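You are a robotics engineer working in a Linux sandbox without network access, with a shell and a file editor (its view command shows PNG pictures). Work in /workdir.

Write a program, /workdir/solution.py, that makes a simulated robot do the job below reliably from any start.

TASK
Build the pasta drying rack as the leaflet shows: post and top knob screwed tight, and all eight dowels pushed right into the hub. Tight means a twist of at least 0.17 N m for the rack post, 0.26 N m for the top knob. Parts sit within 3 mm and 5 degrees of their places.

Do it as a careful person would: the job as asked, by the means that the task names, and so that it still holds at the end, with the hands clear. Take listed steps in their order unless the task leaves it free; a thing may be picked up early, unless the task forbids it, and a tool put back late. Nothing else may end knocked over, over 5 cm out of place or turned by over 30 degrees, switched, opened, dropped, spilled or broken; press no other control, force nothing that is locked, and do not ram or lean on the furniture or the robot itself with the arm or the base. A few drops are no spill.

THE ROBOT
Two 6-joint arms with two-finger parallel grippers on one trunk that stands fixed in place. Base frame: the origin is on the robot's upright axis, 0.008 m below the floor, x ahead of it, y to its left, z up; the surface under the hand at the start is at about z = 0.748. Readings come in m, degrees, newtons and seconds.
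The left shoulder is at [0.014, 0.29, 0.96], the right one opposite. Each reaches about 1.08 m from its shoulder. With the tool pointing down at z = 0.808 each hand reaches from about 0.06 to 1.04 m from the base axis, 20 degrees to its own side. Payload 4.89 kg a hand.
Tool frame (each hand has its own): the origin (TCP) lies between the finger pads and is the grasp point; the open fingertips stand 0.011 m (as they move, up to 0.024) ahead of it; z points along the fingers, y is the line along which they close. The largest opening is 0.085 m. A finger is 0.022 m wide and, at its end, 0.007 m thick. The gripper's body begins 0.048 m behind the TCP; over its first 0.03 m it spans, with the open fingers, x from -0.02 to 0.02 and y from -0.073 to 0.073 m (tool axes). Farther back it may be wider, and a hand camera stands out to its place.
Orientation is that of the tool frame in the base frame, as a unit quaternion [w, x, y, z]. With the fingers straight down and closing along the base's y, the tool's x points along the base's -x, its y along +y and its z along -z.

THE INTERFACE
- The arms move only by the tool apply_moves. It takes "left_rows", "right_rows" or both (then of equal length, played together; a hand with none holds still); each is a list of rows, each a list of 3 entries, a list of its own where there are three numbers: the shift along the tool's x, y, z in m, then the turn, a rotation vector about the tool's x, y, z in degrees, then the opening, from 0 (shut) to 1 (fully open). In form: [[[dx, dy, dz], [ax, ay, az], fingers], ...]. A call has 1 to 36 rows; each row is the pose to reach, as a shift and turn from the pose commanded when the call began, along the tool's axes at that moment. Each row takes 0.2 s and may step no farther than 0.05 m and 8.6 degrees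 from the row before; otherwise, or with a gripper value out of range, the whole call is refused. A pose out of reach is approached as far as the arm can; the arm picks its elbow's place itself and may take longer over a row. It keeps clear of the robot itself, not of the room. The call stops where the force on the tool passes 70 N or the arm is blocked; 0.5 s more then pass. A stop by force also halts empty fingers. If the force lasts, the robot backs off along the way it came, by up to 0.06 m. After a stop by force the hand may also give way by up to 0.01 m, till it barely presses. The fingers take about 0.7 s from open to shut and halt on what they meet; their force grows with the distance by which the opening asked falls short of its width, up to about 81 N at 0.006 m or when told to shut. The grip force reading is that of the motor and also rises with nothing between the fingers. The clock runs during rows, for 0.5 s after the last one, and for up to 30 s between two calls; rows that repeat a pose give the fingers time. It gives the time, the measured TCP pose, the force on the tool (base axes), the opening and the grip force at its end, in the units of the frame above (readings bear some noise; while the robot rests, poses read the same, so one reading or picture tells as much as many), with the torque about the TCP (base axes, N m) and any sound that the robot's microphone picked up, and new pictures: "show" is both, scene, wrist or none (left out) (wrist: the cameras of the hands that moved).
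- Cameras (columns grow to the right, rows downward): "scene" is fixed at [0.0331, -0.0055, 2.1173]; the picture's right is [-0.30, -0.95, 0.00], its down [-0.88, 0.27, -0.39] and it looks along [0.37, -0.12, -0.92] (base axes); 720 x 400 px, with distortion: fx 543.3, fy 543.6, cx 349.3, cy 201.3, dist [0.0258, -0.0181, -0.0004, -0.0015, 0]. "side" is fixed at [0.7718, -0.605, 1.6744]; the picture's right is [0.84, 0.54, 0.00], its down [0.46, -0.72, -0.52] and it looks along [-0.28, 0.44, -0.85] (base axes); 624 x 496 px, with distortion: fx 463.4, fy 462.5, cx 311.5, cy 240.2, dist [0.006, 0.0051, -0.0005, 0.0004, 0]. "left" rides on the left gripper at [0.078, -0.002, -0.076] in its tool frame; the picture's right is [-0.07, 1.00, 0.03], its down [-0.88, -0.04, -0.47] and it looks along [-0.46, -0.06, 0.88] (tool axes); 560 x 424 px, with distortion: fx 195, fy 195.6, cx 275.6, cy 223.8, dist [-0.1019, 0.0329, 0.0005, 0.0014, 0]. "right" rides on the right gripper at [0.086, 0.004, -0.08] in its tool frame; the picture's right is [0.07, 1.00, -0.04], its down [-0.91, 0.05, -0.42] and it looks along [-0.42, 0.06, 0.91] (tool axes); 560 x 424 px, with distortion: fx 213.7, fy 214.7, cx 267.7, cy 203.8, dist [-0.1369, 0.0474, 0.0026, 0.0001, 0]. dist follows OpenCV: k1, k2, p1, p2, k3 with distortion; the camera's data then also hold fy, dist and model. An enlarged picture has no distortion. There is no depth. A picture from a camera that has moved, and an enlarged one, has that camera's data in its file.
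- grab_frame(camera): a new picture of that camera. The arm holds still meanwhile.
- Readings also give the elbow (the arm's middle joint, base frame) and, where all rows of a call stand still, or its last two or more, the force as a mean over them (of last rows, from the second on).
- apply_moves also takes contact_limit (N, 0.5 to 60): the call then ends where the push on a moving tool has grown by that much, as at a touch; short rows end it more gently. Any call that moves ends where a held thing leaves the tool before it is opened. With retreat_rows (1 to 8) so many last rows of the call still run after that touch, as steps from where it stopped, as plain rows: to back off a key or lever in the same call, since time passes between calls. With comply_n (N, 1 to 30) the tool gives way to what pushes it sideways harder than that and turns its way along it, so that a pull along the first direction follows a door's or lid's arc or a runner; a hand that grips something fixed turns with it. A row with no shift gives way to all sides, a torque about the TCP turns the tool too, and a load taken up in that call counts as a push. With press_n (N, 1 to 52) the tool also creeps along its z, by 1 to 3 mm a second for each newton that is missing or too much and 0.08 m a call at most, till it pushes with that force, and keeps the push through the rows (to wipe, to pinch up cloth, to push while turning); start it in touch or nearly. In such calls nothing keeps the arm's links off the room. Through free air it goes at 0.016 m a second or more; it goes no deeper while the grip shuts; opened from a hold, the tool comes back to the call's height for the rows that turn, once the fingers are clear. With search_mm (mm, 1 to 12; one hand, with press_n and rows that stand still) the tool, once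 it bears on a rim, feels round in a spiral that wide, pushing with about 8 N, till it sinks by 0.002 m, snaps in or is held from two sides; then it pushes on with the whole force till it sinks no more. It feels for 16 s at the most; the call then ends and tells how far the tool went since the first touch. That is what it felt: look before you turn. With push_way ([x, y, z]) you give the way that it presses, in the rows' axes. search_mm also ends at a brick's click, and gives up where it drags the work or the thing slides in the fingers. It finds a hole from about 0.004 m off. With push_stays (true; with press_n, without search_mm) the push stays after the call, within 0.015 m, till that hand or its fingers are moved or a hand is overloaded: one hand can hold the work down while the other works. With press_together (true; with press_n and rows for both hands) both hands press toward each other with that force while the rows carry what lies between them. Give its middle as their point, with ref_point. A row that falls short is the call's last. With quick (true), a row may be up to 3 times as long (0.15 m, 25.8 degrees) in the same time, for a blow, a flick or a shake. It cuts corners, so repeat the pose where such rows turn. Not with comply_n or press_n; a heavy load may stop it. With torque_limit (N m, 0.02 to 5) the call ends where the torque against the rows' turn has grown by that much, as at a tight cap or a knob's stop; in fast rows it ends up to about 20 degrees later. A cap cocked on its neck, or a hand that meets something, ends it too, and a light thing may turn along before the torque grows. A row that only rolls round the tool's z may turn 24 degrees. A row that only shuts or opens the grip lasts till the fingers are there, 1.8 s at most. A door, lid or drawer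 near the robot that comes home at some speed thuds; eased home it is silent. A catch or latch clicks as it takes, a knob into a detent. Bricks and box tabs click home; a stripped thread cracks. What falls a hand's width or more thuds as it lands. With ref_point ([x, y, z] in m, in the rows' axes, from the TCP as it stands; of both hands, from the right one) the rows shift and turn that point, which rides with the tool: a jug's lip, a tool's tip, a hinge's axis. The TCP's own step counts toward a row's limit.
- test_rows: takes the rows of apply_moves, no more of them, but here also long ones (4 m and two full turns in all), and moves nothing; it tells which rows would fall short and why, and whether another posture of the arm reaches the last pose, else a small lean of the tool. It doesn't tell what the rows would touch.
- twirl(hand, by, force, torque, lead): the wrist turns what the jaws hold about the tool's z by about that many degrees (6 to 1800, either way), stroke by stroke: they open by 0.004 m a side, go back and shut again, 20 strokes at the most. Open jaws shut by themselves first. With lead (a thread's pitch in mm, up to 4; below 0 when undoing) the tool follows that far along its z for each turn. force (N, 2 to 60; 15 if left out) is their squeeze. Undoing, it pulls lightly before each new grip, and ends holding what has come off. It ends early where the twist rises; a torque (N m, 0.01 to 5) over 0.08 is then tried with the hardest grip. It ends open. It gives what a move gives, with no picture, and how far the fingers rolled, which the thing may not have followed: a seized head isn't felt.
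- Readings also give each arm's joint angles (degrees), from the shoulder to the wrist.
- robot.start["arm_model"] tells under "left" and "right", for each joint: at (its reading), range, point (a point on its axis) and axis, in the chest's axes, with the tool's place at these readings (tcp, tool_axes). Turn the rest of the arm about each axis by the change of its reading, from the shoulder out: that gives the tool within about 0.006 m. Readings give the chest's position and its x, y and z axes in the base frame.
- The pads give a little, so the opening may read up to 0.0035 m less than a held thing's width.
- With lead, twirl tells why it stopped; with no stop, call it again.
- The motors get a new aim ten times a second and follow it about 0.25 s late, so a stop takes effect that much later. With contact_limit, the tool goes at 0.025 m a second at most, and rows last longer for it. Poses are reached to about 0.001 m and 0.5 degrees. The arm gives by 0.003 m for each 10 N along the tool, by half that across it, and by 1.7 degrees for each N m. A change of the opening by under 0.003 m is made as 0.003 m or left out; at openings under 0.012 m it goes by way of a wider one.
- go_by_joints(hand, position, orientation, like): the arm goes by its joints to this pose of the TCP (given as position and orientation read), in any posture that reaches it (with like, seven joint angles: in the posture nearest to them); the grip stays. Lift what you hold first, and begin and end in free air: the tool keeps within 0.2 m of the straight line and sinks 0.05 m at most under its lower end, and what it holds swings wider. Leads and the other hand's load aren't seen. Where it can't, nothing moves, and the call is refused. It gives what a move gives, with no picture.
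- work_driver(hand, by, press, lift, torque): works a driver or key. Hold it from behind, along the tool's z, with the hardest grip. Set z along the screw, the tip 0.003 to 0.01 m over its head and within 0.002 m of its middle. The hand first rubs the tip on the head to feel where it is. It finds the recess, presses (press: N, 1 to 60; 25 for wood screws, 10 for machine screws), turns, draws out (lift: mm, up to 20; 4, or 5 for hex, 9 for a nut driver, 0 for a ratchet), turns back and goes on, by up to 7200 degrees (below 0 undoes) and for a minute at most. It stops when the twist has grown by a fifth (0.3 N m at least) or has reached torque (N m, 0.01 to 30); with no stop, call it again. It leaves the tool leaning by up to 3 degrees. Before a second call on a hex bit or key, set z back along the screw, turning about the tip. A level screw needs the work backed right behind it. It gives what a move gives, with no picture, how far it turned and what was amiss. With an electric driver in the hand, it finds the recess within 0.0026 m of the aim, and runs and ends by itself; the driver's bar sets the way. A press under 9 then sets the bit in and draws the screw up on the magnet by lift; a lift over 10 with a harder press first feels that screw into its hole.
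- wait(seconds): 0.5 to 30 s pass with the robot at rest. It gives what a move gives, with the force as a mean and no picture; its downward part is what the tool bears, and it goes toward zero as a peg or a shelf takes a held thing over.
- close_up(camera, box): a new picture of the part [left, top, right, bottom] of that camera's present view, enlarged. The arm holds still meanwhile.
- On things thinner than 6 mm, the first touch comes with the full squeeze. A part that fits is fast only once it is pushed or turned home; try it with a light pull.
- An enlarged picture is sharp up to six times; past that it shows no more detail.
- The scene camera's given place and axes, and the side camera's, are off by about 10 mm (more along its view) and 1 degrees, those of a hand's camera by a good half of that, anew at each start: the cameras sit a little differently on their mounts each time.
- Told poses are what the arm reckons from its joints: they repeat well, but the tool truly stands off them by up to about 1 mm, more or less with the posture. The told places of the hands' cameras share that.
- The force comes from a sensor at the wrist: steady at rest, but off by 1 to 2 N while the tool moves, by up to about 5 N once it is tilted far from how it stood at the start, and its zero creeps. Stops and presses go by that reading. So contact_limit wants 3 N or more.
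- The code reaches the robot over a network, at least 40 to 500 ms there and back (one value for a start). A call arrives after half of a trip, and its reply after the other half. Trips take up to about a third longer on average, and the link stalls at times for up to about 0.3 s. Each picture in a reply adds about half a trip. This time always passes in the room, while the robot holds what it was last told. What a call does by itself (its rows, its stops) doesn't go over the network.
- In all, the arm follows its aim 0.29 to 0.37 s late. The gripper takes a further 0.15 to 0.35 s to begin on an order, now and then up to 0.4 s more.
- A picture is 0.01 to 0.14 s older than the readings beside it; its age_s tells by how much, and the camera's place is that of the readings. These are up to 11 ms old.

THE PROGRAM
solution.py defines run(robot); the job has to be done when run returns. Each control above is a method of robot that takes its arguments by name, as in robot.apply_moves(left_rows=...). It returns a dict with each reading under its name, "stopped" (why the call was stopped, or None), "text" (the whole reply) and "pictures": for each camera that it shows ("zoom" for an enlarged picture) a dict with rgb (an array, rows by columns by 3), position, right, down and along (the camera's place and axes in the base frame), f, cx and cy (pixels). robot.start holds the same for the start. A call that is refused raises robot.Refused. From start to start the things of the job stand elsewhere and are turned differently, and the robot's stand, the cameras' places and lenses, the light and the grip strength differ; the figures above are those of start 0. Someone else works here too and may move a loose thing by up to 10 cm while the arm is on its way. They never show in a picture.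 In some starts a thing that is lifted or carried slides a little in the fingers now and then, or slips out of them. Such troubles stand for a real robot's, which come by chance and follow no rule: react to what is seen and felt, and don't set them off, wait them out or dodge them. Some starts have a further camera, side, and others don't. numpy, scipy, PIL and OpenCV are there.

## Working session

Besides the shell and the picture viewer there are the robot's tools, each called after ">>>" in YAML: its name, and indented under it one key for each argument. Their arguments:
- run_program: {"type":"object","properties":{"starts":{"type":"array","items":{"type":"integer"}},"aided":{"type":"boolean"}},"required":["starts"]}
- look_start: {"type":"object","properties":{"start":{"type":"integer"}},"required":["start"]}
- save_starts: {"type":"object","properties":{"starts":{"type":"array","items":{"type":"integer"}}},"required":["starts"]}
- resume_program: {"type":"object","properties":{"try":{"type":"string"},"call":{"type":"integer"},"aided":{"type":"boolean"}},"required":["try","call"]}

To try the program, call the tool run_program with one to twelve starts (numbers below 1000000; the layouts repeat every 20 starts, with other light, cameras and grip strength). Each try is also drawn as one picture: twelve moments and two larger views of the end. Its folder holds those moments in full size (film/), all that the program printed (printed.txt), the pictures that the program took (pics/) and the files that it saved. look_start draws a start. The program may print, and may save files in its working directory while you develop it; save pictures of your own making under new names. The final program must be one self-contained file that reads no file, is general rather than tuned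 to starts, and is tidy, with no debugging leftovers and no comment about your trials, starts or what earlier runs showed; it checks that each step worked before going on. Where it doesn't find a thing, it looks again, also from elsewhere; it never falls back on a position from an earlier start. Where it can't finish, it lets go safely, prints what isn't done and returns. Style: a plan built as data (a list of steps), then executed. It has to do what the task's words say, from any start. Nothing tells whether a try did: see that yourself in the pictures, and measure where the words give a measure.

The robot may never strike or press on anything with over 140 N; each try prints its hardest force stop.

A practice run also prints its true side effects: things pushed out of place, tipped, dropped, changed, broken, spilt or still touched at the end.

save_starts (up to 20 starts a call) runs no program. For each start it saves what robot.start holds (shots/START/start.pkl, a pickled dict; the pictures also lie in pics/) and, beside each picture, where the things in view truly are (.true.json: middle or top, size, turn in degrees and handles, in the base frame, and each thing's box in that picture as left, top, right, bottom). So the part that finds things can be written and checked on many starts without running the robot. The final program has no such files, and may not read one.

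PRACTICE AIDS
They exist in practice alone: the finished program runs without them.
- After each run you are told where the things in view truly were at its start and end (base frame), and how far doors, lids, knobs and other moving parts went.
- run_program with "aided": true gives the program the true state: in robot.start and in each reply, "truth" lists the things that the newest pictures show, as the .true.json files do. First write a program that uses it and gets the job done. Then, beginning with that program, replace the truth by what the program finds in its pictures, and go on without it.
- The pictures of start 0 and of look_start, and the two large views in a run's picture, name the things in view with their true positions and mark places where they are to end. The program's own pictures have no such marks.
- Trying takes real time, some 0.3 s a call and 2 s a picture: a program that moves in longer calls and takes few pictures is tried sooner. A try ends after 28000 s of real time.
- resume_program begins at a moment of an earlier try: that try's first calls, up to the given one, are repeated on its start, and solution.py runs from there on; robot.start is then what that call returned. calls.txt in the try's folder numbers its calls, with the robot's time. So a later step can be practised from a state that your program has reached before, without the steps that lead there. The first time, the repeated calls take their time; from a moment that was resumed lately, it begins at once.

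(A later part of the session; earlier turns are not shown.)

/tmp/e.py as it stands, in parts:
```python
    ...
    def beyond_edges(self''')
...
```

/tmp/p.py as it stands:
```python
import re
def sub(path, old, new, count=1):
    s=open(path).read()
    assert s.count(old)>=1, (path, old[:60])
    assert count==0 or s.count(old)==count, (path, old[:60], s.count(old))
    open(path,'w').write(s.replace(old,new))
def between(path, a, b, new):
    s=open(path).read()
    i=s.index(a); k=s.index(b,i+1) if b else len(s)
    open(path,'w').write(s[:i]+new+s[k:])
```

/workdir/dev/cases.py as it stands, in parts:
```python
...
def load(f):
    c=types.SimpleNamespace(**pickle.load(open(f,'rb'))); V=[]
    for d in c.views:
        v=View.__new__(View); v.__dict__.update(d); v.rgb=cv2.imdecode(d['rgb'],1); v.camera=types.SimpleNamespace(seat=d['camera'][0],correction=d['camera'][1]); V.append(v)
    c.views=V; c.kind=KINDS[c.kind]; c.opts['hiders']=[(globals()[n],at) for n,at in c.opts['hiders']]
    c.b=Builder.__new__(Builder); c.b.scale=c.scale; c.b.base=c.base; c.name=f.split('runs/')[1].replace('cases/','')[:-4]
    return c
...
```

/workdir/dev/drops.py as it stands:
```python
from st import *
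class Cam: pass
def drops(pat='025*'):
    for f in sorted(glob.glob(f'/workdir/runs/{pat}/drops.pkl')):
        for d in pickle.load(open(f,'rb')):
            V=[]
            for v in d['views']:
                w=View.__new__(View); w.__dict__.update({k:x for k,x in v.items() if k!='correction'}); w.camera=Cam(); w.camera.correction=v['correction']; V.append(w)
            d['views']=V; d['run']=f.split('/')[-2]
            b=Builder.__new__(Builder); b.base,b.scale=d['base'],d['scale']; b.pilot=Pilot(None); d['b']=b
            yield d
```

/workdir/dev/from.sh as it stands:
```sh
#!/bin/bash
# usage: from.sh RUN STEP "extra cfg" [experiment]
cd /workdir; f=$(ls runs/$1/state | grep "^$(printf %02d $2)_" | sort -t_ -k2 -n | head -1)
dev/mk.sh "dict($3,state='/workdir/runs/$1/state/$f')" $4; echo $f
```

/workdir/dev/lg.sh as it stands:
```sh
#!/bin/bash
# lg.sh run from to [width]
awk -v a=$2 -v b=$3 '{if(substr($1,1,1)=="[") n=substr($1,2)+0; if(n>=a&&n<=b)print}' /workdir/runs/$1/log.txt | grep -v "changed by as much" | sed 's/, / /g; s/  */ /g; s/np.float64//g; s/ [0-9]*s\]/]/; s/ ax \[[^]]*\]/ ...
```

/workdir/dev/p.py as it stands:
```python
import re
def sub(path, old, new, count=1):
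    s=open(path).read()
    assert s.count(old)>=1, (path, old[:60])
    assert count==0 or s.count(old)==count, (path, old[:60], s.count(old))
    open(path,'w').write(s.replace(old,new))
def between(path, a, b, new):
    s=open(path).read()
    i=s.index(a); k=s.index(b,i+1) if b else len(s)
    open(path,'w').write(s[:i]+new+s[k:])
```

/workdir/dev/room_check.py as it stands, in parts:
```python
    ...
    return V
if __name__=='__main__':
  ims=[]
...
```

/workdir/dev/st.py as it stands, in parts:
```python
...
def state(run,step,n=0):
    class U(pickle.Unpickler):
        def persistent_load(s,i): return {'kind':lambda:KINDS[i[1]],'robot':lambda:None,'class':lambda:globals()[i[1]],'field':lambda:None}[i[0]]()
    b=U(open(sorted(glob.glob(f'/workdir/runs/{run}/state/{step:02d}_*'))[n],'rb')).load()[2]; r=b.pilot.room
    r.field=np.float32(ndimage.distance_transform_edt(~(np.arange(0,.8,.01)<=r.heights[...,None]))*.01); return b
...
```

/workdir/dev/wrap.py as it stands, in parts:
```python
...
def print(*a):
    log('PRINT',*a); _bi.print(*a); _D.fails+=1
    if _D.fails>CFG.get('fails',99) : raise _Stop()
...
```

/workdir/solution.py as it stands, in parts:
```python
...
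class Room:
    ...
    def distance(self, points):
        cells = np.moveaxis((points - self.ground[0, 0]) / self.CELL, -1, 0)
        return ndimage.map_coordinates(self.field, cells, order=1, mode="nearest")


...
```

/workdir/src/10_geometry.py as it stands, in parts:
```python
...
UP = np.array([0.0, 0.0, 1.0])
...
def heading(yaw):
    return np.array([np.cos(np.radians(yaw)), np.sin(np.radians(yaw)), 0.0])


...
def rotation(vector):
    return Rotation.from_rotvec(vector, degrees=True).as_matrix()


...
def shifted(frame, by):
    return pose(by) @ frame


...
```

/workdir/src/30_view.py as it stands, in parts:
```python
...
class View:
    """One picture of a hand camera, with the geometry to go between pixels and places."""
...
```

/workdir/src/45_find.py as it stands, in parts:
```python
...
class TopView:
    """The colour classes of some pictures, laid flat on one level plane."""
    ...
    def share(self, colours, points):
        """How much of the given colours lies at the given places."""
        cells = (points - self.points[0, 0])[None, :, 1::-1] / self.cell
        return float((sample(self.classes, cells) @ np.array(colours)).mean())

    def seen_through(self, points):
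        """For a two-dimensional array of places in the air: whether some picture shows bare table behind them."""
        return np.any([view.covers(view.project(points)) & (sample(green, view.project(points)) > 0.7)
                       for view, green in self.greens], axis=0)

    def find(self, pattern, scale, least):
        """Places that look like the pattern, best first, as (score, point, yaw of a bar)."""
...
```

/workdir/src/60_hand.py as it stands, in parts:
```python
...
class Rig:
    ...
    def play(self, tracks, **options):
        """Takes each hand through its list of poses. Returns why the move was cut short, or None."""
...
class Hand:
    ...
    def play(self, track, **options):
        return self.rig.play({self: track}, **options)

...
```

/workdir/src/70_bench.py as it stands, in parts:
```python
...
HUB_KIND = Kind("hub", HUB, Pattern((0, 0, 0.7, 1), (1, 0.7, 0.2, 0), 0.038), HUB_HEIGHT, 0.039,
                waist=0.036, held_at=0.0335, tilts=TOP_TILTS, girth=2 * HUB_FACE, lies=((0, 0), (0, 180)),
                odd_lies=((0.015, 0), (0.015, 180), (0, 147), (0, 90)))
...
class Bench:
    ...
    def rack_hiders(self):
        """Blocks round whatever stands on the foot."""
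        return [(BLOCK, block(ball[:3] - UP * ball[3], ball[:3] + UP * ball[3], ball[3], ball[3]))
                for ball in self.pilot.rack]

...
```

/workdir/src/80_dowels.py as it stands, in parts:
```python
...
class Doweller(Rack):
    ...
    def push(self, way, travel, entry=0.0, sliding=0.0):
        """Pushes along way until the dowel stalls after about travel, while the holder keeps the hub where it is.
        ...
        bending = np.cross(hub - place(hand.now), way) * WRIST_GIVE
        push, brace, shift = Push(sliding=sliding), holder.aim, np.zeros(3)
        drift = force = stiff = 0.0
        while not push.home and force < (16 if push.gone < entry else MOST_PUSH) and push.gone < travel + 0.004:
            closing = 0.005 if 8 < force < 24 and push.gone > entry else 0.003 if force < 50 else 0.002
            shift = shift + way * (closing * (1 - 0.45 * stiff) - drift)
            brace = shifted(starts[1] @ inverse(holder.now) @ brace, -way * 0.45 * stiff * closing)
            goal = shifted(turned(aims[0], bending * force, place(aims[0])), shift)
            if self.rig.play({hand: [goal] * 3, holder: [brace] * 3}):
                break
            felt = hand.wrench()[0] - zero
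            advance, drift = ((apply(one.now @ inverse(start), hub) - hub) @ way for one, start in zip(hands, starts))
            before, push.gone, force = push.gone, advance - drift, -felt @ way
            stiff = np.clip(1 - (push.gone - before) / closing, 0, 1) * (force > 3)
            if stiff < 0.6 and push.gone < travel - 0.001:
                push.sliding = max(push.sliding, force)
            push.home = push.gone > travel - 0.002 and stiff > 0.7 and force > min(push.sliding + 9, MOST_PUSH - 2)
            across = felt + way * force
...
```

```bash
cd /workdir && dev/lg.sh 040_start117 384 430 200
```

```text
[385] load dowel at [637 42 984] sup 0.90 err [0.3 -0.2 -0.3] tilt 90 in_hand [-78.749 0.479 68.94 ] [0.84 -0.002 -0.543]
[387] weigh l 3 [0.6298 0.0503 1.0003] Z [17.3 -25.1] F [0.1 -0.3 1.0] T [0.1 0.12 0.04] w 0.0113 30.2
[388] g l 3 [0.6317 0.0485 1.0003] Z [17.3 -25.1] F [-0.3 -0.7 1.4] T [0.19 0.09 0.08] w 0.0113 29.5
[388] g r 3 [0.7024 -0.0713 1.0232] Z [22.2 15.9] F [4.0 -0.9 1.1] T [-0.06 0.0 0.01] w 0.0339 29.4
[389] g l 3 [0.6332 0.0454 1.0003] Z [17.3 -25.1] F [-0.7 -0.4 1.4] T [0.13 0.14 0.01] w 0.0113 29.7
[389] g r 3 [0.7025 -0.0714 1.0231] Z [22.1 15.8] F [4.7 -0.6 0.3] T [-0.06 -0.05 0.0] w 0.0339 30.1
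[390] g l 3 [0.6345 0.0428 1.0001] Z [17.3 -25.1] F [0.2 -0.4 1.2] T [0.09 0.13 0.02] w 0.0113 29.8
[390] g r 3 [0.7024 -0.0713 1.0232] Z [22.4 16. ] F [4.2 -0.5 1.4] T [-0.09 -0.02 0.02] w 0.0339 29.9
[391] g l 3 [0.6355 0.0411 1.0001] Z [17.2 -25.2] F [-3.6 4.2 0.7] T [0.02 0.1 -0.01] w 0.0113 30.2
[391] g r 3 [0.7029 -0.0723 1.0232] Z [22.3 15.7] F [6.4 -2.6 0.5] T [-0.06 -0.04 0.0] w 0.0339 30.0
[392] g l 3 [0.636 0.0419 0.9999] Z [17.3 -25.1] F [-3.8 5.8 1.1] T [0.07 0.13 -0.02] w 0.0113 29.9
[392] g r 3 [0.7029 -0.0714 1.0229] Z [22.4 15.5] F [7.9 -6.5 0.9] T [-0.22 -0.05 0.08] w 0.0339 29.6
[393] g l 3 [0.6359 0.0415 1.0001] Z [17.2 -24.9] F [-6.1 8.7 1.6] T [0.08 0.11 -0.02] w 0.0113 30.1
[393] g r 3 [0.7027 -0.072 1.023] Z [22.5 15.7] F [10.0 -8.7 0.3] T [-0.46 -0.11 0.0] w 0.0339 29.9
[394] g l 3 [0.6362 0.0416 0.9994] Z [17.2 -25. ] F [-9.7 14.9 -0.1] T [0.24 0.23 -0.05] w 0.0113 30.2
[394] g r 3 [0.7024 -0.0717 1.0234] Z [22.4 15.5] F [13.2 -15.4 -0.2] T [-0.52 -0.23 0.05] w 0.0339 29.6
[395] g l 3 [0.6371 0.0408 0.9985] Z [17. -25.1] F [-12.1 16.5 0.2] T [0.47 0.27 -0.01] w 0.0113 29.6
[395] g r 3 [0.7017 -0.0709 1.0238] Z [22.4 15.5] F [14.9 -16.8 0.2] T [-0.63 -0.38 -0.1] w 0.0339 29.7
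[396] g l 3 [0.6403 0.0354 0.9994] Z [17.3 -25.2] F [-9.6 14.3 1.0] T [0.27 0.19 0.01] w 0.0113 30.1
[396] g r 3 [0.7013 -0.069 1.024] Z [22.4 16. ] F [13.3 -15.0 1.2] T [-0.58 -0.27 -0.03] w 0.0339 29.8
[397] g l 3 [0.6441 0.0304 0.9993] Z [17. -25.1] F [-11.5 17.2 0.6] T [0.39 0.33 -0.09] w 0.0113 29.6
[397] g r 3 [0.7029 -0.0726 1.0236] Z [22.1 15.9] F [15.5 -16.8 1.3] T [-0.56 -0.36 -0.04] w 0.0339 29.5
[398] g l 3 [0.6448 0.0285 0.9992] Z [17.1 -25.1] F [-11.9 17.5 0.9] T [0.35 0.28 -0.04] w 0.0113 29.4
[398] g r 3 [0.7018 -0.0708 1.0239] Z [22.4 15.7] F [15.2 -19.1 4.0] T [-0.68 -0.32 -0.08] w 0.0339 29.8
[399] g l 4 [0.6446 0.0281 0.9996] Z [17.3 -25.2] F [1.3 -0.2 -0.3] T [0.17 0.18 0.1] w 0.0113 29.6
[399] g r 4 [0.7023 -0.0714 1.0237] Z [21.9 16.1] F [1.7 -0.8 1.9] T [-0.03 0.03 0.08] w 0.0339 29.6
[399] pushed 27.0 of 22.8 sliding 21 home False
[401] load dowel at [653 15 984] sup 0.96 err [2.4 -3.7 -0.4] tilt 90 in_hand [-68.295 0.326 62.468] [0.843 -0.003 -0.538]
[404] rack right hub at [706 -70 992] sup 0.90 err [0.1 -0.7 -0.2] tilt 2 yaw 76.7
[408] weigh l 3 [0.6004 0.0975 0.9971] Z [0.1 -0.1] F [0.9 -0.3 0.2] T [0.02 0.18 0.01] w 0.0 24.0
[409] g l 3 [0.6025 0.0954 0.9969] Z [0.1 -0.1] F [0.6 -0.6 0.0] T [0.07 0.12 0.01] w 0.0 23.5
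[409] g r 3 [0.7024 -0.0714 1.0236] Z [21.9 15.9] F [3.3 -1.7 2.9] T [-0.08 0.05 -0.01] w 0.0339 29.8
[410] g l 3 [0.6035 0.0926 0.9971] Z [0.1 -0.1] F [0.5 -0.3 -0.2] T [0.03 0.1 0.02] w 0.0 23.4
[410] g r 3 [0.7023 -0.0714 1.0236] Z [21.9 15.9] F [3.1 -1.5 2.7] T [-0.11 0.02 -0.03] w 0.0339 29.4
[411] g l 3 [0.6054 0.0907 0.9971] Z [0.1 0.1] F [-1.2 1.1 0.3] T [0.03 0.05 0.03] w 0.0 19.9
[411] g r 3 [0.7032 -0.0722 1.0231] Z [22.1 15.9] F [4.7 -2.8 2.4] T [-0.11 0.02 -0.05] w 0.0339 29.5
[412] g l 3 [0.6059 0.0904 0.9968] Z [0. 0.3] F [-3.4 5.6 0.0] T [0.1 0.13 0.03] w 0.0 20.1
[412] g r 3 [0.7033 -0.0725 1.0231] Z [21.9 15.6] F [7.8 -5.9 0.6] T [-0.18 -0.02 0.02] w 0.0339 29.7
[413] g l 3 [0.6056 0.091 0.9966] Z [-0.1 0.3] F [-4.5 7.9 0.0] T [0.14 0.19 0.02] w 0.0 20.1
[413] g r 3 [0.7027 -0.0718 1.0236] Z [22. 15.5] F [8.8 -9.3 0.4] T [-0.37 -0.15 0.02] w 0.0339 30.0
[414] g l 3 [0.6059 0.091 0.9958] Z [-0.2 0.6] F [-8.1 13.1 -0.3] T [0.2 0.21 0.02] w 0.0 19.7
[414] g r 3 [0.7025 -0.0716 1.0237] Z [22.2 15.3] F [12.2 -14.2 0.2] T [-0.58 -0.2 -0.08] w 0.0339 30.0
[415] g l 3 [0.6063 0.091 0.9954] Z [-0.1 0.5] F [-11.2 19.3 -0.1] T [0.27 0.28 0.02] w 0.0 20.1
[415] g r 3 [0.7026 -0.0718 1.0238] Z [22.2 15.7] F [15.1 -19.9 0.4] T [-0.74 -0.29 -0.04] w 0.0339 29.5
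[416] g l 3 [0.6064 0.0911 0.9946] Z [-0.5 0.8] F [-15.4 25.7 -0.4] T [0.31 0.34 0.01] w 0.0 19.9
[416] g r 3 [0.7022 -0.0719 1.024] Z [22.2 15.7] F [19.2 -24.8 1.5] T [-0.7 -0.31 -0.14] w 0.0339 30.2
[417] g l 3 [0.6064 0.091 0.995] Z [-0.5 0.5] F [-17.9 29.3 -0.3] T [0.39 0.38 0.0] w 0.0 19.9
[417] g r 3 [0.7023 -0.0717 1.024] Z [22. 15.4] F [20.3 -29.6 1.3] T [-0.75 -0.36 -0.15] w 0.0339 29.4
[418] g l 3 [0.6063 0.0909 0.9943] Z [-0.5 0.7] F [-19.3 32.0 -0.3] T [0.4 0.42 0.01] w 0.0 19.5
[418] g r 3 [0.7017 -0.0717 1.0239] Z [21.9 16. ] F [21.4 -32.5 1.5] T [-0.83 -0.38 -0.16] w 0.0339 30.4
[419] g l 3 [0.607 0.0902 0.9945] Z [-0.7 0.8] F [-21.5 34.3 -0.2] T [0.45 0.48 0.01] w 0.0 19.7
[419] g r 3 [0.7021 -0.0715 1.0239] Z [21.9 15.8] F [22.2 -36.4 2.8] T [-0.9 -0.4 -0.15] w 0.0336 29.6
[420] g l 3 [0.6076 0.0898 0.9936] Z [-0.7 1. ] F [-24.1 39.1 -0.7] T [0.51 0.43 0.0] w 0.0 20.6
[420] g r 3 [0.7021 -0.0718 1.0238] Z [22. 15.6] F [22.1 -40.0 2.5] T [-0.89 -0.47 -0.16] w 0.0331 29.7
[421] g l 3 [0.608 0.0894 0.9927] Z [-0.5 0.9] F [-26.0 42.1 -0.4] T [0.58 0.46 0.0] w 0.0 20.0
[421] g r 3 [0.7023 -0.0724 1.0237] Z [21.8 15.6] F [24.5 -43.3 2.2] T [-0.99 -0.52 -0.16] w 0.0331 29.9
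[422] g l 3 [0.608 0.0902 0.9925] Z [-0.6 0.7] F [-26.9 43.6 -0.3] T [0.56 0.52 0.01] w 0.0 20.1
[422] g r 3 [0.7029 -0.0713 1.0242] Z [22. 15.6] F [24.9 -44.7 2.9] T [-1.09 -0.49 -0.17] w 0.0331 29.9
[423] g l 3 [0.6076 0.0897 0.9923] Z [-0.8 0.9] F [-28.7 46.3 0.0] T [0.55 0.5 0.02] w 0.0 19.8
[423] g r 3 [0.7026 -0.0716 1.0242] Z [22.1 15.8] F [28.9 -47.5 3.7] T [-1.13 -0.52 -0.17] w 0.0331 29.6
[424] g l 3 [0.6079 0.0898 0.9929] Z [-0.7 1. ] F [-30.0 48.0 -0.4] T [0.6 0.49 0.01] w 0.0 20.0
[424] g r 3 [0.7026 -0.0713 1.0242] Z [22.2 15.7] F [30.0 -49.0 3.7] T [-1.16 -0.55 -0.18] w 0.0331 29.5
[425] note ['stopped in row 3 (right hand): the held thing left the tool; the commanded pose is now the measured one']
[425] g l 3 [0.6079 0.0893 0.9929] Z [-0.7 1. ] F [-0.5 0.9 0.4] T [0.1 0.07 0.0] w 0.0 19.9
[425] g r 3 [0.7023 -0.0726 1.0239] Z [22. 15.9] F [2.8 -4.2 1.0] T [-0.15 0.08 0.06] w 0.0336 29.4
[426] g l 4 [0.606 0.0892 0.9971] Z [-0.4 0.1] F [0.6 -0.3 -0.3] T [0.02 0.12 -0.01] w 0.0 23.3
[426] g r 4 [0.7026 -0.072 1.0232] Z [21.9 15.6] F [2.2 -3.7 2.5] T [-0.21 0.06 0.02] w 0.0331 29.0
[426] pushed 9.8 of 20.8 sliding 2 home False
[428] PRINT Trying to push dowel 4 into the hub: the dowel does not go home
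[428] END real 710
```

```bash
cd /workdir && cp -r src bak/src_c && cat > dev/t.py <<'E'
from p import *
sub('src/80_dowels.py',"""            if self.rig.play({hand: [goal] * 3, holder: [brace] * 3}):
""","""            jammed = force > 30 and stiff > 0.7 and push.gone < travel - 0.003
            wiggle = [shifted(goal, rotation(way * turn) @ UP * 0.003) for turn in range(0, 361, 45) if jammed]
            if self.rig.play({hand: wiggle + [goal] * 3, holder: [brace] * 3}):
""")
E
python3 dev/t.py && dev/from.sh 039_start117 8 "fails=0,stop=9,trace=('push',)"
```

```text
08_361.pkl
```

>>> resume_program:
  try: "039_start117"
  call: 361
  aided: true

```text
start 117: the program ran to its end; ended at 797 s after 74 calls; force stops 0; side effects: rack hub is still touched; picture: runs/041_start117/film.png
truly, at the start (base frame, m): marble foot middle [0.708, -0.067, 0.759], turned -173.0 degrees; rack hub middle [0.626, 0.17, 0.763], turned -18.0 degrees; drying dowel middle [0.62, 0.374, 0.767], turned -88.0 degrees; drying dowel middle [0.624, 0.334, 0.767], turned -88.0 degrees; drying dowel middle [0.628, 0.293, 0.767], turned -88.0 degrees; drying dowel middle [0.624, 0.252, 0.767], turned -88.0 degrees; drying dowel middle [0.412, -0.288, 0.767], turned -64.0 degrees; drying dowel middle [0.432, -0.322, 0.767], turned -64.0 degrees; drying dowel middle [0.445, -0.363, 0.767], turned -64.0 degrees; drying dowel middle [0.465, -0.397, 0.767], turned -64.0 degrees; rack post middle [0.5, -0.086, 0.775], turned 179.0 degrees; top knob middle [0.763, -0.241, 0.76], turned -178.0 degrees; balsamic bottle middle [0.633, -0.29, 0.82], turned -88.0 degrees; dowel cradle middle [0.439, -0.343, 0.755], turned -64.0 degrees; post cradle middle [0.5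, -0.063, 0.758], turned -1.0 degrees; dowel cradle middle [0.625, 0.313, 0.755], turned -88.0 degrees
truly, at the end (base frame, m): marble foot middle [0.709, -0.071, 0.76], turned 175.0 degrees; rack hub middle [0.706, -0.069, 0.992], turned 75.0 degrees; drying dowel middle [0.659, 0.009, 0.984], turned -148.0 degrees; drying dowel middle [0.783, -0.021, 0.987], turned 123.0 degrees; drying dowel middle [0.753, -0.146, 0.987], turned 32.0 degrees; drying dowel middle [0.629, -0.116, 0.984], turned -58.0 degrees; drying dowel middle [0.412, -0.288, 0.767], turned -64.0 degrees; drying dowel middle [0.432, -0.322, 0.767], turned -64.0 degrees; drying dowel middle [0.445, -0.363, 0.767], turned -64.0 degrees; drying dowel middle [0.465, -0.397, 0.767], turned -64.0 degrees; rack post middle [0.708, -0.07, 0.893], turned -117.0 degrees; top knob middle [0.811, -0.38, 0.76], turned 149.0 degrees; balsamic bottle middle [0.633, -0.29, 0.82], turned -88.0 degrees; post cradle middle [0.5, -0.063, 0.758], turned -1.0 degrees; leaflet middle [0.955, 0.089, 0.88], turned -105.0 degrees; dowel cradle middle [0.625, 0.316, 0.755], turned -88.0 degrees
Trying to push dowel 4 into the hub: the dowel does not go home
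```

```bash
cd /workdir && dev/lg.sh 041_start117 398 440 200
```

```text
[398] g l 3 [0.6436 0.0303 0.9996] Z [17.1 -24.9] F [-12.5 16.9 0.5] T [0.39 0.26 -0.03] w 0.0113 30.0
[398] g r 3 [0.7038 -0.0728 1.0233] Z [22.2 16.2] F [14.9 -14.5 2.0] T [-0.58 -0.34 -0.12] w 0.0339 30.0
[399] g l 3 [0.6448 0.0283 0.999] Z [17.1 -24.9] F [-12.1 17.2 0.6] T [0.37 0.23 -0.02] w 0.0113 29.5
[399] g r 3 [0.7026 -0.0712 1.0237] Z [22. 16.] F [16.6 -17.9 4.2] T [-0.64 -0.37 -0.04] w 0.0339 30.3
[400] g l 4 [0.6443 0.0278 0.9995] Z [17.3 -25. ] F [0.4 1.3 -0.9] T [0.19 0.12 0.1] w 0.0113 29.8
[400] g r 4 [0.703 -0.0716 1.0236] Z [21.9 16.3] F [2.7 -1.7 1.4] T [-0.06 0.01 0.11] w 0.0339 29.4
[400] pushed 27.4 of 23.2 sliding 21 home False
[402] load dowel at [653 16 984] sup 0.96 err [1.9 -2.5 -0.1] tilt 90 in_hand [-68.163 0.59 61.708] [0.844 -0.005 -0.536]
[405] rack right hub at [706 -69 992] sup 0.91 err [0.2 -0.1 0.1] tilt 2 yaw 77.0
[410] weigh l 3 [0.5997 0.0972 0.9989] Z [0.1 0.1] F [0.3 -0.3 0.0] T [0.0 0.06 0.0] w 0.0 23.3
[411] g l 3 [0.6005 0.0953 0.9988] Z [0.1 0.1] F [0.4 -0.4 -0.3] T [0.03 0.08 0.0] w 0.0 23.1
[411] g r 3 [0.7029 -0.0713 1.0235] Z [22.2 15.9] F [2.8 -1.3 0.9] T [-0.09 -0.02 -0.02] w 0.0339 29.3
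[412] g l 3 [0.6026 0.0925 0.9987] Z [0.1 0.1] F [0.5 -0.5 0.1] T [0.05 0.1 0.01] w 0.0 23.2
[412] g r 3 [0.7029 -0.0713 1.0235] Z [22.2 15.9] F [2.9 -1.3 1.1] T [-0.11 0.0 -0.02] w 0.0339 30.3
[413] g l 3 [0.6048 0.0907 0.9989] Z [0. 0.3] F [-0.5 1.3 0.0] T [0.08 0.12 0.02] w 0.0 20.0
[413] g r 3 [0.7032 -0.0716 1.0235] Z [22.2 15.9] F [4.0 -2.2 0.5] T [-0.07 -0.03 0.01] w 0.0339 29.9
[414] g l 3 [0.6049 0.0891 0.9984] Z [-0.2 0.4] F [-2.3 4.7 0.0] T [0.15 0.19 0.03] w 0.0 19.6
[414] g r 3 [0.7033 -0.073 1.0232] Z [22.3 15.8] F [6.6 -4.3 1.2] T [-0.18 -0.08 -0.02] w 0.0339 30.2
[415] g l 3 [0.6043 0.0901 0.9979] Z [-0.3 0.6] F [-4.5 8.4 -0.7] T [0.11 0.23 0.01] w 0.0 19.9
[415] g r 3 [0.7024 -0.0716 1.0237] Z [22.3 15.4] F [7.4 -10.0 1.8] T [-0.33 -0.1 -0.03] w 0.0339 29.6
[416] g l 3 [0.6047 0.0897 0.9974] Z [-0.4 0.2] F [-8.0 13.1 0.1] T [0.25 0.27 0.01] w 0.0 19.7
[416] g r 3 [0.7031 -0.0718 1.0234] Z [22.1 15.5] F [11.0 -15.6 0.7] T [-0.6 -0.16 -0.06] w 0.0339 30.3
[417] g l 3 [0.6048 0.0896 0.9972] Z [-0.6 0.4] F [-11.4 19.3 -0.2] T [0.29 0.3 0.0] w 0.0 20.3
[417] g r 3 [0.7029 -0.0718 1.0234] Z [22.6 15.6] F [14.4 -20.3 0.5] T [-0.63 -0.29 0.0] w 0.0339 29.6
[418] g l 3 [0.6052 0.0897 0.9971] Z [-0.7 0.8] F [-15.1 24.4 -0.1] T [0.34 0.35 0.0] w 0.0 19.9
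[418] g r 3 [0.7031 -0.0717 1.0235] Z [22.2 15.8] F [16.7 -25.9 -0.3] T [-0.69 -0.39 -0.12] w 0.0339 29.7
[419] g l 3 [0.6052 0.0898 0.9967] Z [-0.3 0.6] F [-18.0 28.5 -0.2] T [0.42 0.39 -0.01] w 0.0 20.0
[419] g r 3 [0.7029 -0.0716 1.0236] Z [22.4 15.6] F [19.5 -29.2 -0.6] T [-0.63 -0.37 -0.16] w 0.0339 29.9
[420] g l 12 [0.6058 0.0899 0.9965] Z [-0.5 0.7] F [-20.0 30.8 -0.3] T [0.52 0.42 -0.02] w 0.0 19.9
[420] g r 12 [0.7028 -0.0709 1.024] Z [22.2 15.5] F [21.2 -32.3 0.0] T [-0.77 -0.37 -0.13] w 0.0336 30.3
[421] g l 12 [0.607 0.0891 0.9962] Z [-0.7 0.8] F [-20.4 33.7 -0.1] T [0.48 0.46 0.02] w 0.0 20.2
[421] g r 12 [0.7024 -0.0718 1.0237] Z [22.2 15.8] F [21.1 -34.9 1.3] T [-0.9 -0.38 -0.05] w 0.0331 29.5
[422] g l 12 [0.6076 0.0887 0.9957] Z [-0.8 0.9] F [-22.2 36.3 -0.1] T [0.52 0.51 -0.01] w 0.0 20.1
[422] g r 12 [0.7028 -0.0717 1.0236] Z [22.4 15.6] F [23.1 -37.3 1.6] T [-0.99 -0.41 -0.1] w 0.0331 29.8
[423] g l 12 [0.6074 0.0876 0.9956] Z [-0.8 0.7] F [-23.9 38.7 0.1] T [0.54 0.51 0.01] w 0.0 20.1
[423] g r 12 [0.7029 -0.0715 1.0238] Z [22.4 15.9] F [24.9 -39.2 1.6] T [-1.02 -0.44 -0.12] w 0.0336 29.9
[424] g l 3 [0.6079 0.0873 0.995] Z [-0.8 0.8] F [-27.2 43.3 -0.2] T [0.61 0.55 -0.02] w 0.0 20.0
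[424] g r 3 [0.7037 -0.0718 1.0234] Z [22. 15.7] F [27.7 -43.4 0.2] T [-1.01 -0.54 -0.14] w 0.0331 29.8
[425] g l 12 [0.6083 0.0878 0.995] Z [-0.9 1. ] F [-27.6 44.4 -0.2] T [0.61 0.54 -0.02] w 0.0 20.5
[425] g r 12 [0.7024 -0.0712 1.0239] Z [22.2 15.8] F [28.1 -44.6 1.1] T [-1.08 -0.52 -0.16] w 0.0331 29.8
[426] g l 3 [0.6088 0.087 0.9953] Z [-0.9 1. ] F [-28.8 46.6 0.0] T [0.61 0.62 -0.03] w 0.0 19.8
[426] g r 3 [0.7033 -0.0713 1.0238] Z [22.3 15.7] F [29.2 -46.2 0.5] T [-1.13 -0.52 -0.19] w 0.0331 30.3
[427] g l 12 [0.6106 0.0842 0.9956] Z [-0.5 0.5] F [-23.7 38.3 -0.6] T [0.53 0.49 -0.03] w 0.0 19.7
[427] g r 12 [0.701 -0.0682 1.025] Z [22.1 16.2] F [25.9 -40.2 4.3] T [-0.99 -0.54 -0.15] w 0.0339 29.5
[428] g l 3 [0.6138 0.0794 0.9951] Z [-0.7 0.6] F [-25.7 43.4 -0.1] T [0.56 0.52 -0.03] w 0.0 20.3
[428] g r 3 [0.7042 -0.0722 1.0236] Z [22.1 16.1] F [28.9 -41.2 3.7] T [-1.01 -0.64 -0.12] w 0.0336 29.8
[429] g l 3 [0.6135 0.0798 0.9948] Z [-0.6 0.7] F [-27.0 44.8 -0.3] T [0.58 0.48 -0.04] w 0.0 20.0
[429] g r 3 [0.7028 -0.0711 1.0239] Z [22.4 15.5] F [29.3 -44.2 5.7] T [-1.04 -0.69 -0.15] w 0.0336 30.0
[430] g l 3 [0.6147 0.0803 0.995] Z [-0.7 0.9] F [-27.3 46.3 -0.2] T [0.65 0.55 -0.04] w 0.0 19.8
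[430] g r 3 [0.7027 -0.0718 1.024] Z [22.2 15.5] F [31.0 -45.1 5.6] T [-1.11 -0.7 -0.18] w 0.0336 29.8
[431] g l 3 [0.6152 0.0804 0.9951] Z [-0.8 0.9] F [-29.1 49.2 -0.2] T [0.63 0.55 -0.05] w 0.0 20.2
[431] g r 3 [0.7028 -0.0719 1.024] Z [22.3 15.9] F [31.5 -49.1 5.7] T [-1.2 -0.64 -0.21] w 0.0331 29.5
[432] note ['stopped in row 3 (right hand): the held thing left the tool; the commanded pose is now the measured one']
[432] g l 3 [0.6153 0.0806 0.9955] Z [-0.8 1.1] F [-0.8 3.2 -0.1] T [0.05 0.17 0.01] w 0.0 19.9
[432] g r 3 [0.703 -0.0721 1.0237] Z [22.8 15.3] F [4.4 -5.1 0.2] T [-0.2 0.0 0.09] w 0.0336 29.7
[433] g l 4 [0.6131 0.0804 0.9983] Z [-0.2 0.1] F [-0.6 2.4 -0.5] T [0.13 0.17 0.01] w 0.0 19.4
[433] g r 4 [0.7035 -0.0724 1.0236] Z [21.4 16.2] F [5.0 -5.7 0.6] T [-0.19 -0.01 0.1] w 0.0336 29.8
[433] pushed 21.7 of 20.5 sliding 53 home False
[435] PRINT Trying to push dowel 4 into the hub: the dowel does not go home
[435] END real 178
```

```bash
cd /workdir && dev/lg.sh 039_start115 148 260 220; cat dev/mont.py
```

```text
[149] == STEP 4 slide the hub onto the post real 234
[150] TRUE foot [649 54 763] y-86 t0 post [649 54 910] y18 t0 hub [627 242 767] y172 t0 knob [899 -201 764] y-96 t0
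[150] DOWELS []
[153] locate hub at [627 242 767] sup 0.91 err [-0.3 -0.1 0.2] tilt 0 1
[153] grasp cost 0.90 left z [0.47 -0.02 -0.88]
[159] fetched left w 0.0372 in_hand [18.564 0. 49.556] [-0.47 -0. -0.883]
[160] note ['heard: thud' 'stopped in row 6 (left hand): the held thing left the tool; the commanded pose is now the measured one']
[160] PRINT Trying to slide the hub onto the post: the hub slipped out of the left hand
[171] spots {'hub': [(466 164)] 'post': [] 'dowel': [(686 -252) (708 -210) (722 -168) (562 360) (554 404) (676 -296) (560 314) (544 448)] 'knob': [(904 -200)]}
[171] == STEP 4 slide the hub onto the post real 265
[172] TRUE foot [649 54 763] y-86 t0 post [649 54 910] y18 t0 hub [738 249 767] y138 t0 knob [899 -201 764] y-96 t0
[172] DOWELS []
[185] PRINT Trying to slide the hub onto the post: the hub is not where it was seen
[196] spots {'hub': [(478 80)] 'post': [] 'dowel': [(542 446) (722 -168) (552 402) (562 358) (708 -210) (676 -296) (688 -252) (562 312)] 'knob': [(900 -200)]}
[196] == STEP 4 slide the hub onto the post real 359
[197] TRUE foot [649 54 763] y-86 t0 post [649 54 910] y18 t0 hub [738 249 767] y138 t0 knob [899 -201 764] y-96 t0
[197] DOWELS []
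[206] PRINT Trying to slide the hub onto the post: the hub is not where it was seen
[217] spots {'hub': [(730 240)] 'post': [] 'dowel': [(690 -254) (710 -212) (722 -168) (562 358) (554 402) (678 -298) (560 312) (544 446)] 'knob': [(904 -202)]}
[217] == STEP 4 slide the hub onto the post real 427
[218] TRUE foot [649 54 763] y-86 t0 post [649 54 910] y18 t0 hub [738 249 767] y138 t0 knob [899 -201 764] y-96 t0
[218] DOWELS []
[222] route left 3 crowding 0.71 ends [0.211 0.711]
[224] locate hub at [738 249 767] sup 0.92 err [0.2 0. -0. ] tilt 0 2
[224] grasp cost 0.95 left z [0.59 0.01 -0.81]
[224] route left 3 crowding 0.73 ends [0.728 0.152]
[230] fetched left w 0.0372 in_hand [24.048 0. 47.298] [-0.589 0. -0.808]
[230] route left 4 crowding 2.05 ends [2.054 0.01 ]
[232] load hub at [609 -10 1095] sup 0.94 err [0.2 0.3 -0.4] tilt 0 in_hand [23.974 0.157 46.788] [-0.589 0.004 -0.808]
[233] rack left post at [649 54 908] sup 0.95 err [0.3 0.1 -1.5] tilt 0 yaw 0.0
[240] == STEP 5 push dowel 1 into the hub real 474
[241] TRUE foot [649 54 763] y-86 t0 post [649 54 910] y18 t0 hub [649 54 1019] y112 t0 knob [899 -201 764] y-96 t0
[241] DOWELS []
[243] rack left hub at [649 54 1019] sup 0.82 err [0.2 0.2 -0.2] tilt 0 yaw -22.9
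[245] stance left tilt 0 -160 180
[248] rack right hub at [648 55 1019] sup 0.94 err [-0.6 1.4 -0.3] tilt 0 yaw -23.0
[249] rack left hub at [649 55 1019] sup 0.88 err [0.3 0.6 -0.1] tilt 0 yaw -22.9
[249] team way 59 offset [-0.879 0.733 -0.262]
[256] rack left hub at [650 55 1019] sup 0.87 err [0.6 0.6 -0. ] tilt 0 yaw -30.9
import sys,cv2,numpy as np,glob
ims=[]
for a in sys.argv[1:]:
    for f in sorted(glob.glob(a)):
        I=cv2.imread(f)
        for im in (np.hsplit(I,2) if I.shape[1]>1000 else [I]):
            im=cv2.resize(im,(560,424)); cv2.putText(im,f.split('/')[-1],(3,415),0,.5,(255,255,255)); ims.append(im)
n=4 if len(ims)>6 else 2
while len(ims)%n: ims.append(ims[0]*0)
cv2.imwrite('/workdir/viz/a.png',np.vstack([np.hstack(ims[k:k+n]) for k in range(0,len(ims),n)]))
```

```bash
cd /workdir && ls runs/039_start115/pics | sed -n 30,75p | tr '\n' ' '; cat dev/st.py; cat dev/drop_check.py
```

```text
028_left.png 032_zoom.json 032_zoom.png 033_right.json 033_right.png 036_zoom.json 036_zoom.png 039_zoom.json 039_zoom.png 042_zoom.json 042_zoom.png 044_zoom.json 044_zoom.png 045_right.json 045_right.png 048_right.json 048_right.png 049_zoom.json 049_zoom.png 051_zoom.json 051_zoom.png 067_right.json 067_right.png 070_zoom.json 070_zoom.png 074_left.json 074_left.png 076_zoom.json 076_zoom.png 078_zoom.json 078_zoom.png 086_zoom.json 086_zoom.png 087_zoom.json 087_zoom.png 094_side.json 094_side.png 096_zoom.json 096_zoom.png 179_side.json 179_side.png 182_left.json 182_left.png 183_zoom.json 183_zoom.png 185_zoom.json # load a saved Builder state offline
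import sys,glob,pickle; sys.path.insert(0,'/workdir/dev')
for f in sorted(glob.glob('/workdir/src/*.py')): exec(open(f).read())
np.set_printoptions(precision=3,suppress=True,linewidth=200)
KINDS={k.name:k for k in(FOOT_KIND,POST_KIND,HUB_KIND,DOWEL_KIND,KNOB_KIND)}
def state(run,step,n=0):
    class U(pickle.Unpickler):
        def persistent_load(s,i): return {'kind':lambda:KINDS[i[1]],'robot':lambda:None,'class':lambda:globals()[i[1]],'field':lambda:None}[i[0]]()
    b=U(open(sorted(glob.glob(f'/workdir/runs/{run}/state/{step:02d}_*'))[n],'rb')).load()[2]; r=b.pilot.room
    r.field=np.float32(ndimage.distance_transform_edt(~(np.arange(0,.8,.01)<=r.heights[...,None]))*.01); return b
def put(h,tool):
    h.rig.reading[h.side+'_position']=place(tool); h.rig.reading[h.side+'_orientation']=np.roll(Rotation.from_matrix(tool[:3,:3]).as_quat(),1); h.aim=tool
from drops import *
import time
bad=0
for d in drops():
    b=d['b']; kind=KINDS[d['kind']]; wide,c1,c2=d['views']; t=d['truth']; p=np.array(t['centre'])
    if kind.rod and t['tilt']==90 and abs(p[2]-b.table-.0235)<.002 and len(sys.argv)<2: continue
    point=level(p)+UP*(b.table+.024); eye=place(wide.eye); top=TopView([wide],point,0.17+kind.length/2,0.002)
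    found=sorted(top.find(kind.pattern,b.scale,0.3),key=lambda s:norm(s[1]-point))
    out=f"{d['run'][-3:]} {kind.name} z{(p[2]-b.table)*1000:.0f} t{t['tilt']} "
    if not found: print(out,'NONE'); continue
    sc,at,yaw=found[0]; out+=f'sc {sc:.2f} d{norm(at-point)*1000:.0f} '
    for V,lies in(([c1],kind.lies),([c1,c2],kind.lies+kind.odd_lies)):
        t0=time.time(); find=Find(kind,None,V)
        part,sup=b.best_fit(V,kind,b.lying_poses(kind,eye,at,yaw,lies),find.spread,.007*len(V),.93 if kind.rod else .82)
        out+=f'| {sup:.2f} e{((b.along(part,kind.length/2)-p)*1000).round().astype(int)} t{np.degrees(np.arccos(np.clip(part[2,2],-1,1))):.0f} {time.time()-t0:.0f}s '
    if kind is KNOB_KIND: out+=str([round(b.refine([c1],kind,g,Find(kind,None).spread,.007)[1],2) for g in b.lying_poses(kind,eye,at,yaw,kind.lies)])
    print(out,flush=True)
```

```bash
cd /workdir && ls runs/039_start115/pics | grep png | tr '\n' ' ' | cut -c1-2500; echo; sed -n '158,200p' runs/039_start115/calls.txt | awk '{printf "%s:%s ",$1,$4}'
```

```text
000_left.png 000_right.png 000_scene.png 000_side.png 002_left.png 005_right.png 007_left.png 011_right.png 016_zoom.png 017_left.png 019_zoom.png 022_zoom.png 025_zoom.png 027_zoom.png 028_left.png 032_zoom.png 033_right.png 036_zoom.png 039_zoom.png 042_zoom.png 044_zoom.png 045_right.png 048_right.png 049_zoom.png 051_zoom.png 067_right.png 070_zoom.png 074_left.png 076_zoom.png 078_zoom.png 086_zoom.png 087_zoom.png 094_side.png 096_zoom.png 179_side.png 182_left.png 183_zoom.png 185_zoom.png 195_right.png 196_left.png 198_left.png 201_right.png 204_side.png 206_left.png 207_zoom.png 209_zoom.png 212_zoom.png 214_zoom.png 217_zoom.png 219_zoom.png 224_right.png 225_left.png 227_left.png 230_right.png 232_side.png 235_left.png 236_zoom.png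 238_zoom.png 241_zoom.png 243_zoom.png 247_left.png 248_right.png 251_left.png 254_right.png 256_side.png 258_left.png 260_zoom.png 263_zoom.png 265_zoom.png 271_zoom.png 272_zoom.png 281_side.png 283_zoom.png 288_zoom.png 289_zoom.png 297_zoom.png 299_right.png 300_zoom.png 302_zoom.png 304_zoom.png 311_zoom.png 313_zoom.png 314_zoom.png 330_zoom.png 331_zoom.png 334_side.png 341_zoom.png 343_right.png 344_zoom.png 346_zoom.png 349_zoom.png 355_zoom.png 357_zoom.png 358_zoom.png 383_zoom.png 384_zoom.png 387_zoom.png 388_zoom.png 413_side.png 420_zoom.png 423_right.png 424_zoom.png 426_zoom.png 428_zoom.png 434_zoom.png 436_zoom.png 437_zoom.png 457_zoom.png 458_zoom.png 461_side.png 468_zoom.png 470_right.png 471_zoom.png 474_zoom.png 476_zoom.png 482_zoom.png 484_zoom.png 485_zoom.png 501_zoom.png 502_zoom.png 505_side.png 510_zoom.png 516_zoom.png 517_zoom.png 524_zoom.png 526_left.png 527_zoom.png 529_zoom.png 531_zoom.png 538_zoom.png 540_zoom.png 541_zoom.png 563_zoom.png 564_zoom.png 568_side.png 575_zoom.png 577_left.png 578_zoom.png 580_zoom.png 582_zoom.png 588_zoom.png 590_zoom.png 591_zoom.png 612_zoom.png 613_zoom.png 616_side.png 623_zoom.png 625_left.png 626_zoom.png 628_zoom.png 630_zoom.png 637_zoom.png 639_zoom.png 640_zoom.png 655_zoom.png 656_zoom.png 659_side.png 666_zoom.png 668_left.png 669_zoom.png 671_zoom.png 673_zoom.png 680_zoom.png 682_zoom.png 683_zoom.png 698_zoom.png 699_zoom.png 702_side.png 705_side.png 708_right.png 710_zoom.png 712_zoom.png 714_zoom.png 721_zoom.png 722_zoom.png 736_side.png 738_zoom.png 821_side.png 

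158:apply_moves 159:apply_moves 160:apply_moves 161:apply_moves 162:apply_moves 163:apply_moves 164:grab_frame 165:grab_frame 166:apply_moves 167:grab_frame 168:apply_moves 169:apply_moves 170:grab_frame 171:apply_moves 172:grab_frame 173:apply_moves 174:grab_frame 175:close_up 176:apply_moves 177:close_up 178:apply_moves 179:close_up 180:apply_moves 181:close_up 182:apply_moves 183:close_up 184:apply_moves 185:close_up 186:apply_moves 187:apply_moves 188:apply_moves 189:grab_frame 190:grab_frame 191:apply_moves 192:grab_frame 193:apply_moves 194:apply_moves 195:grab_frame 196:apply_moves 197:grab_frame 198:apply_moves 199:grab_frame 200:close_up 
```

```bash
cd /workdir && P=runs/039_start115/pics; python3 dev/mont.py $P/195_right.png $P/196_left.png $P/198_left.png $P/201_right.png $P/227_left.png runs/039_start115/room.png; cat $P/196_left.json | head -40 | tr -d '\n ' 
```

```text
{"position":[0.3952,0.4997,1.2794],"right":[0.0439,0.9949,0.0907],"down":[0.9068,-0.0778,0.4145],"along":[0.4195,0.0641,-0.9056],"f":169.6,"cx":276.8,"cy":218.8,"fy":169.8,"dist":[-0.1192,0.0166,0.0004,0.0007,0],"model":"radial","age_s":0.05}
```

View /workdir/viz/a.png

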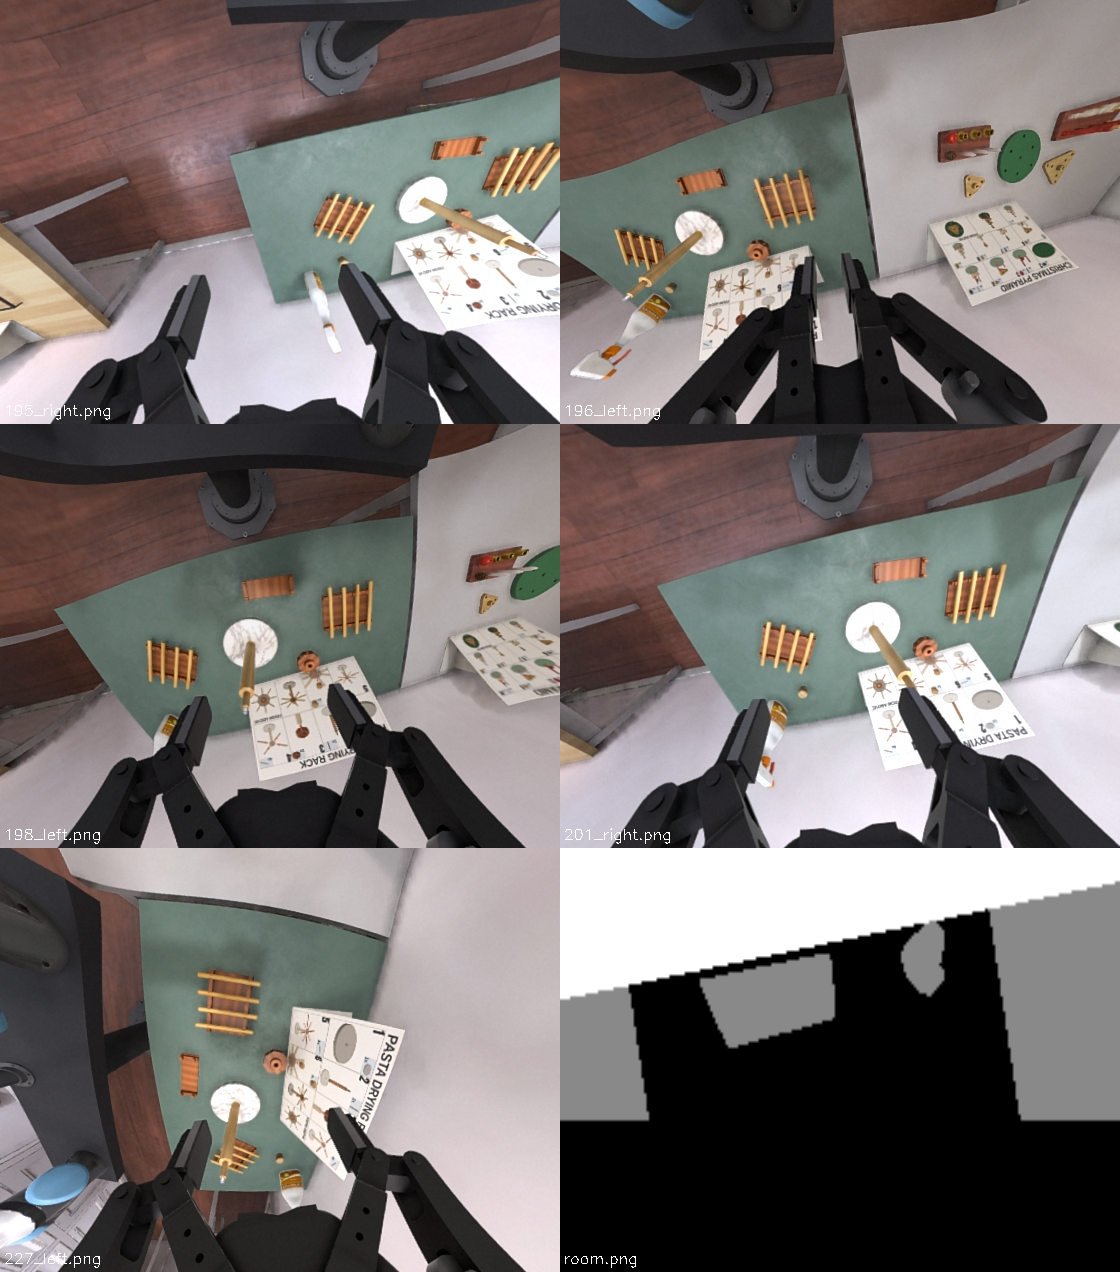

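```bash
cd /workdir && cat > dev/cand.py <<'E'
from st import *
import json
def views(run,names,b):
    out=[]
    for n in names:
        p=json.load(open(f'/workdir/runs/{run}/pics/{n}.json')); p['rgb']=cv2.imread(f'/workdir/runs/{run}/pics/{n}.png')[...,::-1].copy()
        out.append(View(p,b.hands['right' in n].camera,.085))
    return out
if __name__=='__main__':
    run='039_start115'; b=state(run,4,1); V=views(run,['195_right','196_left','198_left','201_right'],b); V[1].opening=.02
    top=TopView(V,[0.68,0,b.table+.024],(0.5,0.9),0.002,b.rack_hiders()); kind=HUB_KIND; room=b.pilot.room
    ring=np.array([[heading(yaw)*0.7*kind.radius for yaw in range(0,360,30)]])
    for s,p,y in top.find(kind.pattern,b.scale,.25)[:12]:
        print('%.2f'%s,p,'through %.2f'%top.seen_through(p+ring).mean(),'dist %.3f'%room.distance(p[None])[0],'bare %.2f'%room.top.share((1,0,0,0),p+ring[0]),room.beyond_edges(p).max()<0)
E
cd dev && python3 cand.py
```

```text
0.45 [0.466 0.164 0.77 ] through 0.00 dist 0.323 bare 0.02 True
0.40 [0.474 0.074 0.77 ] through 0.00 dist 0.335 bare 0.03 True
0.37 [0.722 0.238 0.77 ] through 0.00 dist 0.058 bare 1.00 True
0.32 [1.11  0.238 0.77 ] through 0.00 dist 0.000 bare 0.00 False
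0.27 [ 0.678 -0.158  0.77 ] through 0.08 dist 0.241 bare 0.17 True
0.27 [ 0.898 -0.196  0.77 ] through 0.33 dist 0.103 bare 1.00 True
0.26 [ 0.636 -0.278  0.77 ] through 0.08 dist 0.283 bare 0.18 True
```

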